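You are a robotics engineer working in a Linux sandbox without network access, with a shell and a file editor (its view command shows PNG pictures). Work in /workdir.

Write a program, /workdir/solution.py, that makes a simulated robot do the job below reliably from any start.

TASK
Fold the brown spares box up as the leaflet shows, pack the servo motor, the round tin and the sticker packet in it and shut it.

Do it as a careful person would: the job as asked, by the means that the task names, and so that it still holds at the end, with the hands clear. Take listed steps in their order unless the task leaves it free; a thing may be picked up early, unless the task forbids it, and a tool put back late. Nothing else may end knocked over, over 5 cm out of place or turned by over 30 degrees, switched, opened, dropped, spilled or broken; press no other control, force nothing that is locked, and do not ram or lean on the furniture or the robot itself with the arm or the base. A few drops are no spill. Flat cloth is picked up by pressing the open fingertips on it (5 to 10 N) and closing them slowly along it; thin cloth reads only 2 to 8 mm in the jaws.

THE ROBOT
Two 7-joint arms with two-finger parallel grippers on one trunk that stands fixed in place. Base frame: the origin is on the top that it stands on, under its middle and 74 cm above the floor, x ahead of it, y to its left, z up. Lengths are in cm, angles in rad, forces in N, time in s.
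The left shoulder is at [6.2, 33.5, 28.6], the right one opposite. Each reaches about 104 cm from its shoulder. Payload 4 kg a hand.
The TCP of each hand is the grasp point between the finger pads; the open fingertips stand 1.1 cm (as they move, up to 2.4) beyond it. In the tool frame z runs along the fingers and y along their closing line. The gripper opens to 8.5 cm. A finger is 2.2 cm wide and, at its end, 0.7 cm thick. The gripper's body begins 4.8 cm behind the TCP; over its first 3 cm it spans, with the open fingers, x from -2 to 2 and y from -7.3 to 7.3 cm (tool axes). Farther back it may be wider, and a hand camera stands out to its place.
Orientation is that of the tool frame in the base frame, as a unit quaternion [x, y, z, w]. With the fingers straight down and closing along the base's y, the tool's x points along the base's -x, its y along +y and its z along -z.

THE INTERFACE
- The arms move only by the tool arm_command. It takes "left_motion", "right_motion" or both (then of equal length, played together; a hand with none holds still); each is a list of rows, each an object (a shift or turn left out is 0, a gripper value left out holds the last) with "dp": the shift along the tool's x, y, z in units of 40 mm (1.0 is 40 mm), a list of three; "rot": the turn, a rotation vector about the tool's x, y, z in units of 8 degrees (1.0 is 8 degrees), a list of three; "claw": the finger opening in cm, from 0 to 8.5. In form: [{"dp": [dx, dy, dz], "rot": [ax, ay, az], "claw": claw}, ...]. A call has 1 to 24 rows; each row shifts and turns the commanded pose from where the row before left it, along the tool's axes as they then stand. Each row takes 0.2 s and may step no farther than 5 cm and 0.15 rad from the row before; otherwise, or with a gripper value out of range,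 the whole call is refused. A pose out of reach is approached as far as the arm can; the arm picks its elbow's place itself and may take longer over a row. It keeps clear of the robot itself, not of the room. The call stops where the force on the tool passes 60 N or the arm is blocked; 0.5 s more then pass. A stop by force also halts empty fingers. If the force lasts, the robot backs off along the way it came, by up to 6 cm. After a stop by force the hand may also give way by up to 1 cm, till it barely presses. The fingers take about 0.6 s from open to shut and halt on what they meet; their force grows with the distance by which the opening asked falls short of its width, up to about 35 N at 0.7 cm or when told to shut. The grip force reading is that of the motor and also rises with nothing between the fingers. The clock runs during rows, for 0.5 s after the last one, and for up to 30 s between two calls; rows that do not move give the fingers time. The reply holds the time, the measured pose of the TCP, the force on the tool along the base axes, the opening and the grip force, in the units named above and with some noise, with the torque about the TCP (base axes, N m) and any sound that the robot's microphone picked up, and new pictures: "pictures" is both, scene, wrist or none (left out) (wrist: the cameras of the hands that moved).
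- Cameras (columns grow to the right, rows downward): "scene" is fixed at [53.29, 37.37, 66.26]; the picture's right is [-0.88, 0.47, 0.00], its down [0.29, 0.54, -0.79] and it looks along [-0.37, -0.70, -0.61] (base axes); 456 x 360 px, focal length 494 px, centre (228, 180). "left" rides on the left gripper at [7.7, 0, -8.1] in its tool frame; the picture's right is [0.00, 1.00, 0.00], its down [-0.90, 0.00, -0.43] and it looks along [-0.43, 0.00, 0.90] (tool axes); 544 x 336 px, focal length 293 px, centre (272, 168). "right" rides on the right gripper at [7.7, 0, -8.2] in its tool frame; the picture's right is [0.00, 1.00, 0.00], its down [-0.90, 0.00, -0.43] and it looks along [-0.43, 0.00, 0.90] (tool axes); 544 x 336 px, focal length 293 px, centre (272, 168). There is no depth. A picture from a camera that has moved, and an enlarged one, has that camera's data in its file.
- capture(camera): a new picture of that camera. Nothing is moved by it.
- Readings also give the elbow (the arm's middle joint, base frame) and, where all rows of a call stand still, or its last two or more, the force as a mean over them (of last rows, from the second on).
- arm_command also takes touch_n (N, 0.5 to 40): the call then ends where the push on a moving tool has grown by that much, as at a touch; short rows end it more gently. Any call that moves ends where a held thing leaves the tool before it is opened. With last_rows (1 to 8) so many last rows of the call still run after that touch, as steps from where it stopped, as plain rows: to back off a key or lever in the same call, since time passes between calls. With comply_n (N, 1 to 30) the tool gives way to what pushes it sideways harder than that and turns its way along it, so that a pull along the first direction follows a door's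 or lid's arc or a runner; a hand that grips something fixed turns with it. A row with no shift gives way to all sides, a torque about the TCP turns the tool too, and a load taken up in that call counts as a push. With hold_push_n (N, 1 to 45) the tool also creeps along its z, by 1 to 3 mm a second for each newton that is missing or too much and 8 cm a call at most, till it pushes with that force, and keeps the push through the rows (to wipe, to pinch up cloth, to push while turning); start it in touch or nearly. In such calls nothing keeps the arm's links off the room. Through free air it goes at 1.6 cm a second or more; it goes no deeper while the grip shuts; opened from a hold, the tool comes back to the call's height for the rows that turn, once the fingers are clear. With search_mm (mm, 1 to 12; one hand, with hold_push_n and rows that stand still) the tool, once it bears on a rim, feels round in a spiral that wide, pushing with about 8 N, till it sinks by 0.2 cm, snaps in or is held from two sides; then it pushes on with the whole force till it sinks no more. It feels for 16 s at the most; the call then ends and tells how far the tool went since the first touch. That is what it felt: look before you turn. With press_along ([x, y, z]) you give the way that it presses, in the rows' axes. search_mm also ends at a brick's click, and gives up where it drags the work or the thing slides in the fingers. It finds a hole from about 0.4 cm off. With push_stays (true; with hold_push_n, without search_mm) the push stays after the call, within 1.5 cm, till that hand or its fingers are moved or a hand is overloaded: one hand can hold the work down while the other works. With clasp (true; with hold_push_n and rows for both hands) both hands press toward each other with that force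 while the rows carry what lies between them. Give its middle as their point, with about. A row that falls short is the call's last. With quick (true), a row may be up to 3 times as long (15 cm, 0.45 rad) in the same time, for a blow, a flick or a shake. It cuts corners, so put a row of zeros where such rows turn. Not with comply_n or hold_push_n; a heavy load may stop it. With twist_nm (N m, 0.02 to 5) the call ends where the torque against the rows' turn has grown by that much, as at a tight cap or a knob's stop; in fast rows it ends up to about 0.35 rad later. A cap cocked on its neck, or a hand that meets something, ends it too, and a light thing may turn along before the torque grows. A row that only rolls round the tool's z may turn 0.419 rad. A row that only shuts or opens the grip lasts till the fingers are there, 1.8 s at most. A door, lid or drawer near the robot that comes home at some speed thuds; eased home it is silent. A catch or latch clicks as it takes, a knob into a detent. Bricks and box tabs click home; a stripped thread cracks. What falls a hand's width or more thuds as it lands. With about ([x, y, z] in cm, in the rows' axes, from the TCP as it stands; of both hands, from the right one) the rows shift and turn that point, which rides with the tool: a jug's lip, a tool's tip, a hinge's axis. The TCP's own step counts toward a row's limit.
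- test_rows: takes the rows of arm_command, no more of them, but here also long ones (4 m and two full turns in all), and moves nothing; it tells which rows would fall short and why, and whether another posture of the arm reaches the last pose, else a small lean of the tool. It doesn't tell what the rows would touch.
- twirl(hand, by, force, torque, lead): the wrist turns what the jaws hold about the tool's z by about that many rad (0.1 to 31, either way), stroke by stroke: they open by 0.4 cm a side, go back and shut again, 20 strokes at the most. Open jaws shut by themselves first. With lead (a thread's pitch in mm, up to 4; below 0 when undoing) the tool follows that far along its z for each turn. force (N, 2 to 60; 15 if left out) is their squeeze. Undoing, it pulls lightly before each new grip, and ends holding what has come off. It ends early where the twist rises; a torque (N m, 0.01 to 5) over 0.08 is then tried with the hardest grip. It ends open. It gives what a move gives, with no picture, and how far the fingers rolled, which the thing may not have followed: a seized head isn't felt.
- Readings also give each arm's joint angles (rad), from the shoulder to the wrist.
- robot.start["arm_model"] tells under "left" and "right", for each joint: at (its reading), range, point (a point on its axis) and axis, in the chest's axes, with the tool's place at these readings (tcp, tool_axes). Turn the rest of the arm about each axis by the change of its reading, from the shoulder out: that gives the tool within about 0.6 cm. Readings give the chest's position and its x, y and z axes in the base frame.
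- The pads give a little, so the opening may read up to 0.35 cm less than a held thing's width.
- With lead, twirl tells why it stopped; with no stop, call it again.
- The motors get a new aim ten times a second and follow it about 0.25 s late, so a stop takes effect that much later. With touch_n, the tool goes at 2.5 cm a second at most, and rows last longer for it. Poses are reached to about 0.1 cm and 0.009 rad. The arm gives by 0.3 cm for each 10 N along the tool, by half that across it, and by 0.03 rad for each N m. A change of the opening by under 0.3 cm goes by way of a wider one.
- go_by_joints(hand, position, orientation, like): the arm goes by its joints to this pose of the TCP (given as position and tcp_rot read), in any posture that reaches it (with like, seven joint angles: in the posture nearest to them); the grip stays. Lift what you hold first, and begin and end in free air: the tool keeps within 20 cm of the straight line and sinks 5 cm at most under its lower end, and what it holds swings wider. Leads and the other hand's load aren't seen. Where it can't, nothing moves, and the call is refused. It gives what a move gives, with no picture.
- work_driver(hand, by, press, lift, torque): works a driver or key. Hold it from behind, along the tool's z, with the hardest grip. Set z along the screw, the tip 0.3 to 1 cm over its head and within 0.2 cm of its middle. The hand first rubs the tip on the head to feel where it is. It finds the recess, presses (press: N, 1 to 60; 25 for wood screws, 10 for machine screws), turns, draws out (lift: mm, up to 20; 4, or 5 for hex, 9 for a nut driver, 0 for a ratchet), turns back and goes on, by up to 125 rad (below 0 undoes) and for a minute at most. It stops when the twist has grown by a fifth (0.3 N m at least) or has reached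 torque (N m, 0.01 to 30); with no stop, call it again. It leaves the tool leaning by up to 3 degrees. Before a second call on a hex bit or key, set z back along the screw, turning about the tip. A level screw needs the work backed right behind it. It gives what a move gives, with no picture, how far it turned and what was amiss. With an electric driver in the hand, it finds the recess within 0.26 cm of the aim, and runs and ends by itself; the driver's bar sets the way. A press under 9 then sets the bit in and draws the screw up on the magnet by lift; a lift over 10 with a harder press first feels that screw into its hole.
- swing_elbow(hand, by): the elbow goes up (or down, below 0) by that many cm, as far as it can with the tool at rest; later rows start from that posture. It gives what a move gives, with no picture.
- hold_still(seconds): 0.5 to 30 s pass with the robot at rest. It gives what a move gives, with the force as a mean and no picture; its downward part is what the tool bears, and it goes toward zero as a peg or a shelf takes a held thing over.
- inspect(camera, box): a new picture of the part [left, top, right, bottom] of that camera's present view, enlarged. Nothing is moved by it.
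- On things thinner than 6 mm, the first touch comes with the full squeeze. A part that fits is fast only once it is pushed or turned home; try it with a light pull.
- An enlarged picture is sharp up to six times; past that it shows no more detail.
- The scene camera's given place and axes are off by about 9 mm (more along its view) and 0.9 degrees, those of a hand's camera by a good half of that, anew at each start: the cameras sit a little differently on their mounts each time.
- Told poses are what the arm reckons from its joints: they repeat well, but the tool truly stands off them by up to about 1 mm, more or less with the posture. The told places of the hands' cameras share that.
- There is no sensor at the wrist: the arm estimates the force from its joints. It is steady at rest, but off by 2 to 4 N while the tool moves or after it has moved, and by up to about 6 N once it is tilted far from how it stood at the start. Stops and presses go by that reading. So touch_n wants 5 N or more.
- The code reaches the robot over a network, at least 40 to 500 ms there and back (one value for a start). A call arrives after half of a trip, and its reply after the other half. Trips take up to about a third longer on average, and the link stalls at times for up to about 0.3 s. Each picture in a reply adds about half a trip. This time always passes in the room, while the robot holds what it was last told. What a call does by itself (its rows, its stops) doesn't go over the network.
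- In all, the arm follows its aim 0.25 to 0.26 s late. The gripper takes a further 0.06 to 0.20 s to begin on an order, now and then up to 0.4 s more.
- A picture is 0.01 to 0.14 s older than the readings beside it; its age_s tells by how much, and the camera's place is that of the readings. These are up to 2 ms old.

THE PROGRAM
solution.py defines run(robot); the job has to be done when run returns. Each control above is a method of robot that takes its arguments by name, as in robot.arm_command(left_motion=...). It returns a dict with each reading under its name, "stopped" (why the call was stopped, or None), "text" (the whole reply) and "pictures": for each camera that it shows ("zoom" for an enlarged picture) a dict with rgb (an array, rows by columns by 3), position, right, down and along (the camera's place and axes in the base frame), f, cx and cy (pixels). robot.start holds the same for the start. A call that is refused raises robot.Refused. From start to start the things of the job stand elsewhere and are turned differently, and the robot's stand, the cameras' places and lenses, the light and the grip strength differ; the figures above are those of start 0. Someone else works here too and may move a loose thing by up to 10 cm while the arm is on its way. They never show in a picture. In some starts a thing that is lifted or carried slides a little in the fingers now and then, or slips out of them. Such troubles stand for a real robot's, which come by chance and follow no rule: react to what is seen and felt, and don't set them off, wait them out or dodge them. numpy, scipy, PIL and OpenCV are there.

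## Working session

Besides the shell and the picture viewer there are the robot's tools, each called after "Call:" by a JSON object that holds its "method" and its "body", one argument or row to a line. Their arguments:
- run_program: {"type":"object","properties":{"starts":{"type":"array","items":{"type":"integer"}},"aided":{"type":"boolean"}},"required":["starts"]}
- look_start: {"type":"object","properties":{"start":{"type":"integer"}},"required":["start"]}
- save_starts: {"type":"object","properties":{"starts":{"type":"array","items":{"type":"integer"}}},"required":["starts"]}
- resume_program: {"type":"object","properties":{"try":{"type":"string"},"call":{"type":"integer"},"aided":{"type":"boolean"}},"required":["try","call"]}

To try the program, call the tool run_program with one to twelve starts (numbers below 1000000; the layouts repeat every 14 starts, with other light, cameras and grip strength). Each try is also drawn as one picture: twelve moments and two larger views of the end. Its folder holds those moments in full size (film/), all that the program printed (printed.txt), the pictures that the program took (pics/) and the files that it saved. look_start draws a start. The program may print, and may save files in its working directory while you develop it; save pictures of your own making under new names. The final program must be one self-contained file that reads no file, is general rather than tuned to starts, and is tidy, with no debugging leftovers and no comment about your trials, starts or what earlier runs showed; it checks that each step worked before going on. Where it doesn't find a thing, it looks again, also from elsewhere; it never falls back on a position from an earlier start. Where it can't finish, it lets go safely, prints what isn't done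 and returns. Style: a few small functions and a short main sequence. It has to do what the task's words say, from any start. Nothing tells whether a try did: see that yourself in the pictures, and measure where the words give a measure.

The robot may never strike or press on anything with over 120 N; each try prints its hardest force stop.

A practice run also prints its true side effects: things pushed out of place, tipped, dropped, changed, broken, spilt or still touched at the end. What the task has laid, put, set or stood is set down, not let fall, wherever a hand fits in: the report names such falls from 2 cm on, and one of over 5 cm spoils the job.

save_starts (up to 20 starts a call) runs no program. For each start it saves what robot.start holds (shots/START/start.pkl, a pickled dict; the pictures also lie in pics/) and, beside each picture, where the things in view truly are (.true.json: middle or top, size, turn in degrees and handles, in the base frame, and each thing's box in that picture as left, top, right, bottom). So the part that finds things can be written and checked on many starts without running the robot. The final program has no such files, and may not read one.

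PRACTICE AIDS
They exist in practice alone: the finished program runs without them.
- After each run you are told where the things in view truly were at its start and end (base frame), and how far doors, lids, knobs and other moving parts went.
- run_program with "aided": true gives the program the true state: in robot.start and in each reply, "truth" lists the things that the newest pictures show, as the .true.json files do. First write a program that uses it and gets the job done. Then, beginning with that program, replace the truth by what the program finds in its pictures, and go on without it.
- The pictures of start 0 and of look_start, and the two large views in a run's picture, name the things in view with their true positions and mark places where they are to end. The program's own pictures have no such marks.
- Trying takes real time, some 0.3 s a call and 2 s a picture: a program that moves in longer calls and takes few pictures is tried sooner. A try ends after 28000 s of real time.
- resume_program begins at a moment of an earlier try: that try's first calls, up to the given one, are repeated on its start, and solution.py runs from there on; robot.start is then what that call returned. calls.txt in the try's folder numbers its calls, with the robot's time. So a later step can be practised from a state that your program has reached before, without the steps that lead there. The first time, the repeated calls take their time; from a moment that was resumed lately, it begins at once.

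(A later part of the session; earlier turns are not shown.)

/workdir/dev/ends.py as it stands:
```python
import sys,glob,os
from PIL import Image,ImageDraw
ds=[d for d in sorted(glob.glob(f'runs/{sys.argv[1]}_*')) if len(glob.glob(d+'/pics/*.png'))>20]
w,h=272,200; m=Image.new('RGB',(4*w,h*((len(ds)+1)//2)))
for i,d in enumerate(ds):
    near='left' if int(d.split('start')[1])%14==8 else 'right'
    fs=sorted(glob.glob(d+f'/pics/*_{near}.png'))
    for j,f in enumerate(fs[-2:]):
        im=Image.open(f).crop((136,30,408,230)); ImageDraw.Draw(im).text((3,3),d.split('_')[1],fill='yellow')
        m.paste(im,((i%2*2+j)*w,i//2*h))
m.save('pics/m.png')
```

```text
truly, at the start (base frame, cm): brown spares box middle [26.9, -28.7, 0.1], turned 94.0 degrees; servo motor middle [38.4, -49.7, 1.0], turned 115.0 degrees; brown spares box inside top [26.7, -28.7, 0.2], turned 94.0 degrees; sticker packet middle [20.7, -49.1, 0.9], turned -49.0 degrees; brown spares box right front ear middle [36.2, -17.2, 0.1], turned to -0.0 degrees (shut 90.0, open 0.0); brown spares box right side middle [26.0, -17.9, 0.1], turned to -0.0 degrees (shut 90.0, open 0.0); brown spares box wall top middle [39.8, -27.7, 0.1], turned to -0.0 degrees (shut 90.0, open 0.0); brown spares box front wall middle [36.9, -27.9, 0.1], turned to -0.0 degrees (shut 90.0, open 0.0); brown spares box inner wall middle [42.7, -27.5, 0.1], turned to -0.0 degrees (shut 90.0, open 0.0); red t-shirt middle [22.5, 19.8, 2.6], its own corners (two of the hem, then the upper outer ends) [[28.0, 22.1, 0.6], [25.4, 17.4, 0.2], [21.6, 23.1, 0.1], [22.6, 5.2, 0.7]], the middle of its top edge [18.5, 16.0, 0.2], 20% lying open; brown spares box right back ear middle [16.0, -18.7, 0.1], turned to 0.0 degrees (shut 90.0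, open 0.0); brown spares box left front ear middle [37.8, -38.6, 0.1], turned to -0.0 degrees (shut 90.0, open 0.0); brown spares box back wall middle [16.8, -29.4, 0.1], turned to -0.0 degrees (shut 90.0, open 0.0); brown spares box left side middle [27.7, -39.4, 0.1], turned to -0.0 degrees (shut 90.0, open 0.0); brown spares box right lid wing middle [5.9, -20.4, 0.1], turned to 0.0 degrees (shut 90.0, open 0.0)
truly, at the end (base frame, cm): brown spares box left lid wing middle [36.5, -24.0, 3.3], turned to 93.5 degrees (shut 90.0, open 0.0); brown spares box right lid wing middle [36.6, -8.8, 3.3], turned to 93.2 degrees (shut 90.0, open 0.0); brown spares box left side middle [36.8, -24.5, 2.8], turned to 89.5 degrees (shut 90.0, open 0.0); brown spares box right side middle [36.8, -8.3, 2.8], turned to 90.2 degrees (shut 90.0, open 0.0); brown spares box lid middle [36.2, -16.4, 5.4], turned to 92.6 degrees (shut 90.0, open 0.0); brown spares box back wall middle [29.2, -16.4, 2.8], turned to 87.8 degrees (shut 90.0, open 0.0); brown spares box wall top middle [44.0, -16.4, 5.4], turned to 91.2 degrees (shut 90.0, open 0.0); red t-shirt middle [22.5, 19.8, 2.6], its own corners (two of the hem, then the upper outer ends) [[28.0, 22.1, 0.6], [25.4, 17.4, 0.2], [21.6, 23.1, 0.1], [22.6, 5.2, 0.7]], the middle of its top edge [18.5, 16.0, 0.2], 20% lying open; brown spares box lid flap middle [43.4, -16.4, 3.1], turned to 87.3 degrees (shut 90.0, open 0.0); brown spares box inner wall middle [43.7, -16.4, 2.8], turned to 88.0 degrees (shut 90.0, open 0.0); brown spares box front wall middle [44.2, -16.4, 2.8], turned to 89.5 degrees (shut 90.0, open 0.0)
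truly, parts that move: brown spares box right front ear turns from 90 (shut) to 0 (open) degrees: -0 at the start, -22 to 159.2 on the way, 89.6 at the end; brown spares box right side turns from 90 (shut) to 0 (open) degrees: -0 at the start, -0 to 146.9 on the way, 90.2 at the end; brown spares box wall top turns from 90 (shut) to 0 (open) degrees: -0 at the start, -0.1 to 92.2 on the way, 91.2 at the end; brown spares box front wall turns from 90 (shut) to 0 (open) degrees: -0 at the start, -0.1 to 90.5 on the way, 89.5 at the end; brown spares box inner wall turns from 90 (shut) to 0 (open) degrees: -0 at the start, -0.1 to 134.6 on the way, 88 at the end; brown spares box right back ear turns from 90 (shut) to 0 (open) degrees: 0 at the start, -21.9 to 159.3 on the way, 89.5 at the end; brown spares box left front ear turns from 90 (shut) to 0 (open) degrees: -0 at the start, -20.4 to 158.8 on the way, 89.6 at the end; brown spares box back wall turns from 90 (shut) to 0 (open) degrees: -0 at the start, -3.3 to 90.5 on the way, 87.8 at the end
The box is folded, packed and shut.

start 637: the program ran to its end; ended at 987 s after 396 calls; force stops 0; side effects: none; picture: runs/100_start637/film.png
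truly, at the start (base frame, cm): brown spares box middle [29.0, -25.7, 0.1], turned 117.0 degrees; servo motor middle [38.6, -50.0, 1.0], turned -85.0 degrees; brown spares box inside top [28.9, -25.7, 0.2], turned 117.0 degrees; round tin middle [26.2, -48.5, 1.0], turned 65.0 degrees; brown spares box left side middle [33.9, -35.2, 0.1], turned to -0.0 degrees (shut 90.0, open 0.0); brown spares box left front ear middle [43.0, -30.6, 0.1], turned to -0.0 degrees (shut 90.0, open 0.0); brown spares box left back ear middle [25.0, -39.8, 0.1], turned to 0.0 degrees (shut 90.0, open 0.0); brown spares box inner wall middle [43.1, -18.4, 0.1], turned to -0.0 degrees (shut 90.0, open 0.0); brown spares box wall top middle [40.6, -19.7, 0.1], turned to -0.0 degrees (shut 90.0, open 0.0); brown spares box right front ear middle [33.2, -11.5, 0.1], turned to -0.0 degrees (shut 90.0, open 0.0); brown spares box front wall middle [38.0, -21.0, 0.1], turned to -0.0 degrees (shut 90.0, open 0.0); brown spares box back wall middle [20.0, -30.3, 0.1], turned to -0.0 degrees (shut 90.0, open 0.0)
truly, at the end (base frame, cm): brown spares box right lid wing middle [37.1, -8.4, 3.2], turned to 92.5 degrees (shut 90.0, open 0.0); brown spares box left lid wing middle [36.9, -23.6, 3.2], turned to 95.4 degrees (shut 90.0, open 0.0); brown spares box right side middle [37.4, -7.9, 2.8], turned to 89.4 degrees (shut 90.0, open 0.0); brown spares box left side middle [37.1, -24.2, 2.8], turned to 89.6 degrees (shut 90.0, open 0.0); brown spares box lid middle [36.7, -16.1, 5.3], turned to 93.2 degrees (shut 90.0, open 0.0); brown spares box back wall middle [29.7, -15.9, 2.8], turned to 87.8 degrees (shut 90.0, open 0.0); brown spares box wall top middle [44.5, -16.2, 5.4], turned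 to 90.6 degrees (shut 90.0, open 0.0); red t-shirt middle [22.5, 19.8, 2.6], its own corners (two of the hem, then the upper outer ends) [[28.0, 22.1, 0.6], [25.4, 17.4, 0.2], [21.6, 23.1, 0.1], [22.6, 5.2, 0.7]], the middle of its top edge [18.5, 16.0, 0.2], 20% lying open; brown spares box inner wall middle [44.2, -16.2, 2.8], turned to 88.6 degrees (shut 90.0, open 0.0); brown spares box front wall middle [44.7, -16.2, 2.8], turned to 89.5 degrees (shut 90.0, open 0.0)
truly, parts that move: brown spares box left side turns from 90 (shut) to 0 (open) degrees: -0 at the start, -0 to 146.3 on the way, 89.6 at the end; brown spares box left front ear turns from 90 (shut) to 0 (open) degrees: -0 at the start, -20.1 to 158.5 on the way, 89.6 at the end; brown spares box left back ear turns from 90 (shut) to 0 (open) degrees: 0 at the start, -20.1 to 159.6 on the way, 89.5 at the end; brown spares box inner wall turns from 90 (shut) to 0 (open) degrees: -0 at the start, -0.1 to 137.1 on the way, 88.6 at the end; brown spares box wall top turns from 90 (shut) to 0 (open) degrees: -0 at the start, -0.1 to 91.8 on the way, 90.6 at the end; brown spares box right front ear turns from 90 (shut) to 0 (open) degrees: -0 at the start, -20.1 to 159.2 on the way, 89.6 at the end; brown spares box front wall turns from 90 (shut) to 0 (open) degrees: -0 at the start, -0.1 to 90.5 on the way, 89.5 at the end; brown spares box back wall turns from 90 (shut) to 0 (open) degrees: -0 at the start, -3.1 to 90.5 on the way, 87.8 at the end
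The box is folded, packed and shut.

start 638: the program ran to its end; ended at 1389 s after 510 calls; force stops 0; side effects: none; picture: runs/100_start638/film.png
truly, at the start (base frame, cm): brown spares box middle [19.9, 16.3, 0.1], turned 140.0 degrees; servo motor middle [20.5, 42.2, 1.0], turned 19.0 degrees; brown spares box inside top [19.8, 16.2, 0.2], turned 140.0 degrees; round tin middle [42.2, 27.6, 1.0], turned 11.0 degrees; sticker packet middle [34.4, 35.1, 0.9], turned 19.0 degrees; leaflet middle [34.3, -7.0, 13.8], turned -139.0 degrees; brown spares box left side middle [28.1, 9.4, 0.1], turned to -0.0 degrees (shut 90.0, open 0.0); brown spares box left front ear middle [34.6, 17.1, 0.1], turned to -0.0 degrees (shut 90.0, open 0.0); brown spares box left back ear middle [21.6, 1.7, 0.1], turned to 0.0 degrees (shut 90.0, open 0.0); brown spares box front wall middle [26.4, 24.0, 0.1], turned to -0.0 degrees (shut 90.0, open 0.0); brown spares box left lid wing middle [14.3, -5.5, 0.1], turned to 0.0 degrees (shut 90.0, open 0.0); brown spares box inner wall middle [30.1, 28.4, 0.1], turned to -0.0 degrees (shut 90.0, open 0.0); brown spares box back wall middle [13.4, 8.6, 0.1], turned to -0.0 degrees (shut 90.0, open 0.0); brown spares box wall top middle [28.3, 26.2, 0.1], turned to -0.0 degrees (shut 90.0, open 0.0); brown spares box right front ear middle [18.2, 31.0, 0.1], turned to -0.0 degrees (shut 90.0, open 0.0); brown spares box lid middle [7.1, 1.1, 0.1], turned to 0.0 degrees (shut 90.0, open 0.0)
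truly, at the end (base frame, cm): leaflet middle [34.3, -7.0, 13.8], turned -139.0 degrees; brown spares box right lid wing middle [39.3, 30.8, 3.3], turned to 95.8 degrees (shut 90.0, open 0.0); brown spares box left lid wing middle [38.6, 15.7, 3.3], turned to 93.9 degrees (shut 90.0, open 0.0); brown spares box right side middle [39.5, 31.4, 2.8], turned to 89.9 degrees (shut 90.0, open 0.0); brown spares box left side middle [38.8, 15.2, 2.8], turned to 90.1 degrees (shut 90.0, open 0.0); brown spares box lid middle [38.6, 23.3, 5.4], turned to 92.5 degrees (shut 90.0, open 0.0); brown spares box back wall middle [31.6, 23.6, 2.8], turned to 87.8 degrees (shut 90.0, open 0.0); brown spares box wall top middle [46.4, 23.0, 5.4], turned to 91.3 degrees (shut 90.0, open 0.0); brown spares box inner wall middle [46.1, 23.0, 2.8], turned to 87.9 degrees (shut 90.0, open 0.0); brown spares box front wall middle [46.6, 23.0, 2.8], turned to 89.5 degrees (shut 90.0, open 0.0)
truly, parts that move: brown spares box left side turns from 90 (shut) to 0 (open) degrees: -0 at the start, -0 to 145.1 on the way, 90.1 at the end; brown spares box left front ear turns from 90 (shut) to 0 (open) degrees: -0 at the start, -16.7 to 162.8 on the way, 89.6 at the end; brown spares box left back ear turns from 90 (shut) to 0 (open) degrees: 0 at the start, -16.7 to 159.3 on the way, 89.5 at the end; brown spares box front wall turns from 90 (shut) to 0 (open) degrees: -0 at the start, -0.5 to 90.6 on the way, 89.5 at the end; brown spares box left lid wing turns from 90 (shut) to 0 (open) degrees: 0 at the start, 0 to 158.2 on the way, 93.9 at the end; brown spares box inner wall turns from 90 (shut) to 0 (open) degrees: -0 at the start, -0 to 107.9 on the way, 87.9 at the end; brown spares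 box back wall turns from 90 (shut) to 0 (open) degrees: -0 at the start, -3.3 to 90.5 on the way, 87.8 at the end; brown spares box wall top turns from 90 (shut) to 0 (open) degrees: -0 at the start, -0 to 91.7 on the way, 91.3 at the end
The box is folded, packed and shut.
```

```bash
cd /workdir; python3 dev/ends.py 100; md5sum solution.py runs/100_start638/solution.py; cat runs/100_*/printed.txt | sort | uniq -c; grep -n "^import\|^from" solution.py
```

```text
2a60e64d3fd2350bcdd390c2e6014a9c  solution.py
2a60e64d3fd2350bcdd390c2e6014a9c  runs/100_start638/solution.py
     12 The box is folded, packed and shut.
7:from contextlib import suppress
8:from itertools import product
9:from typing import NamedTuple
11:import cv2
12:import numpy as np
13:from scipy.ndimage import gaussian_filter1d, map_coordinates
14:from scipy.optimize import least_squares
15:from scipy.spatial import KDTree
16:from scipy.spatial.transform import Rotation
```

View /workdir/pics/m.png

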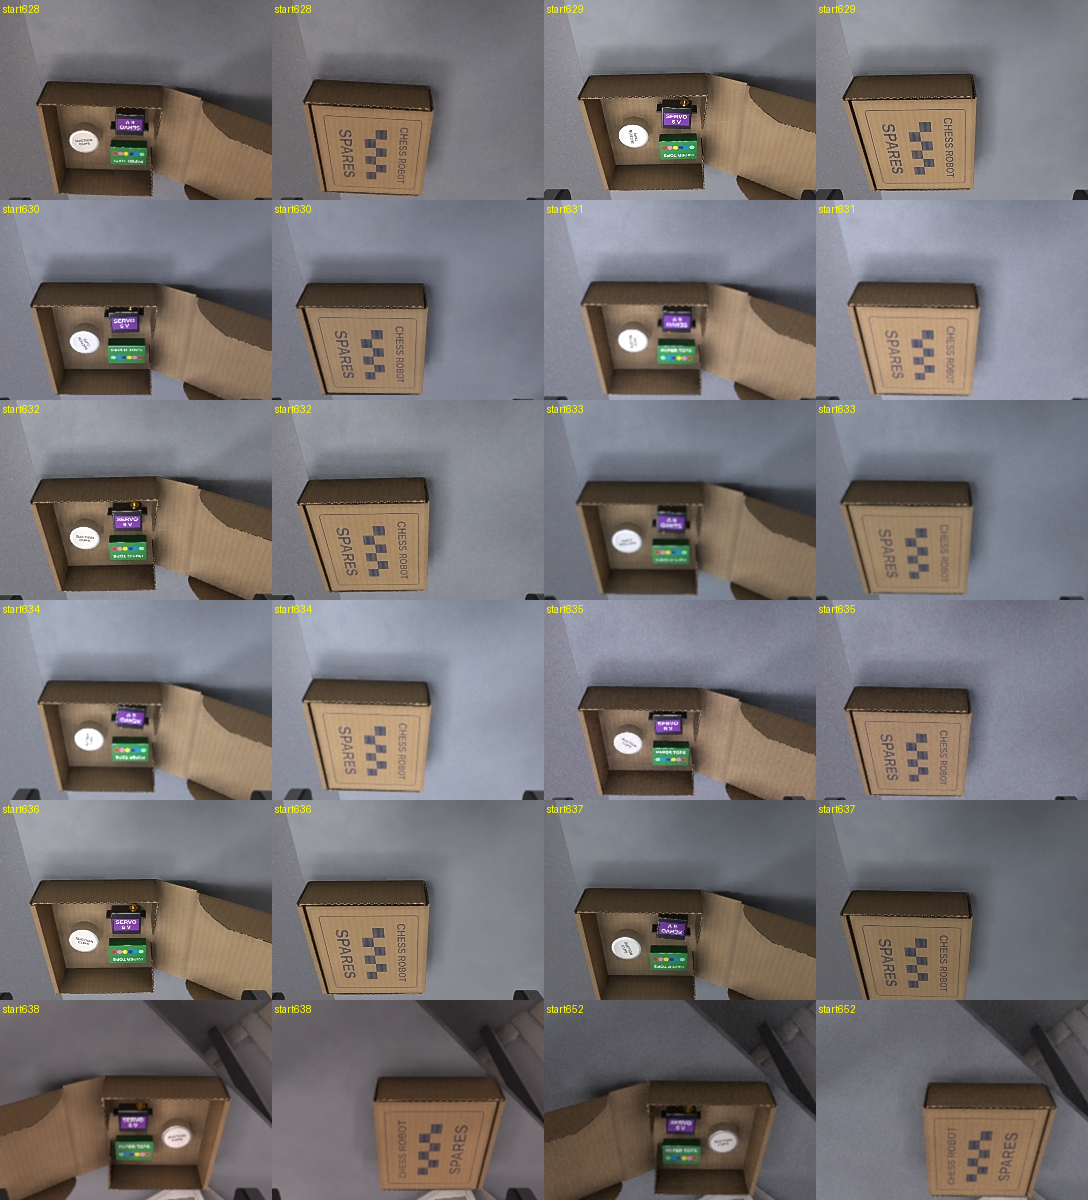

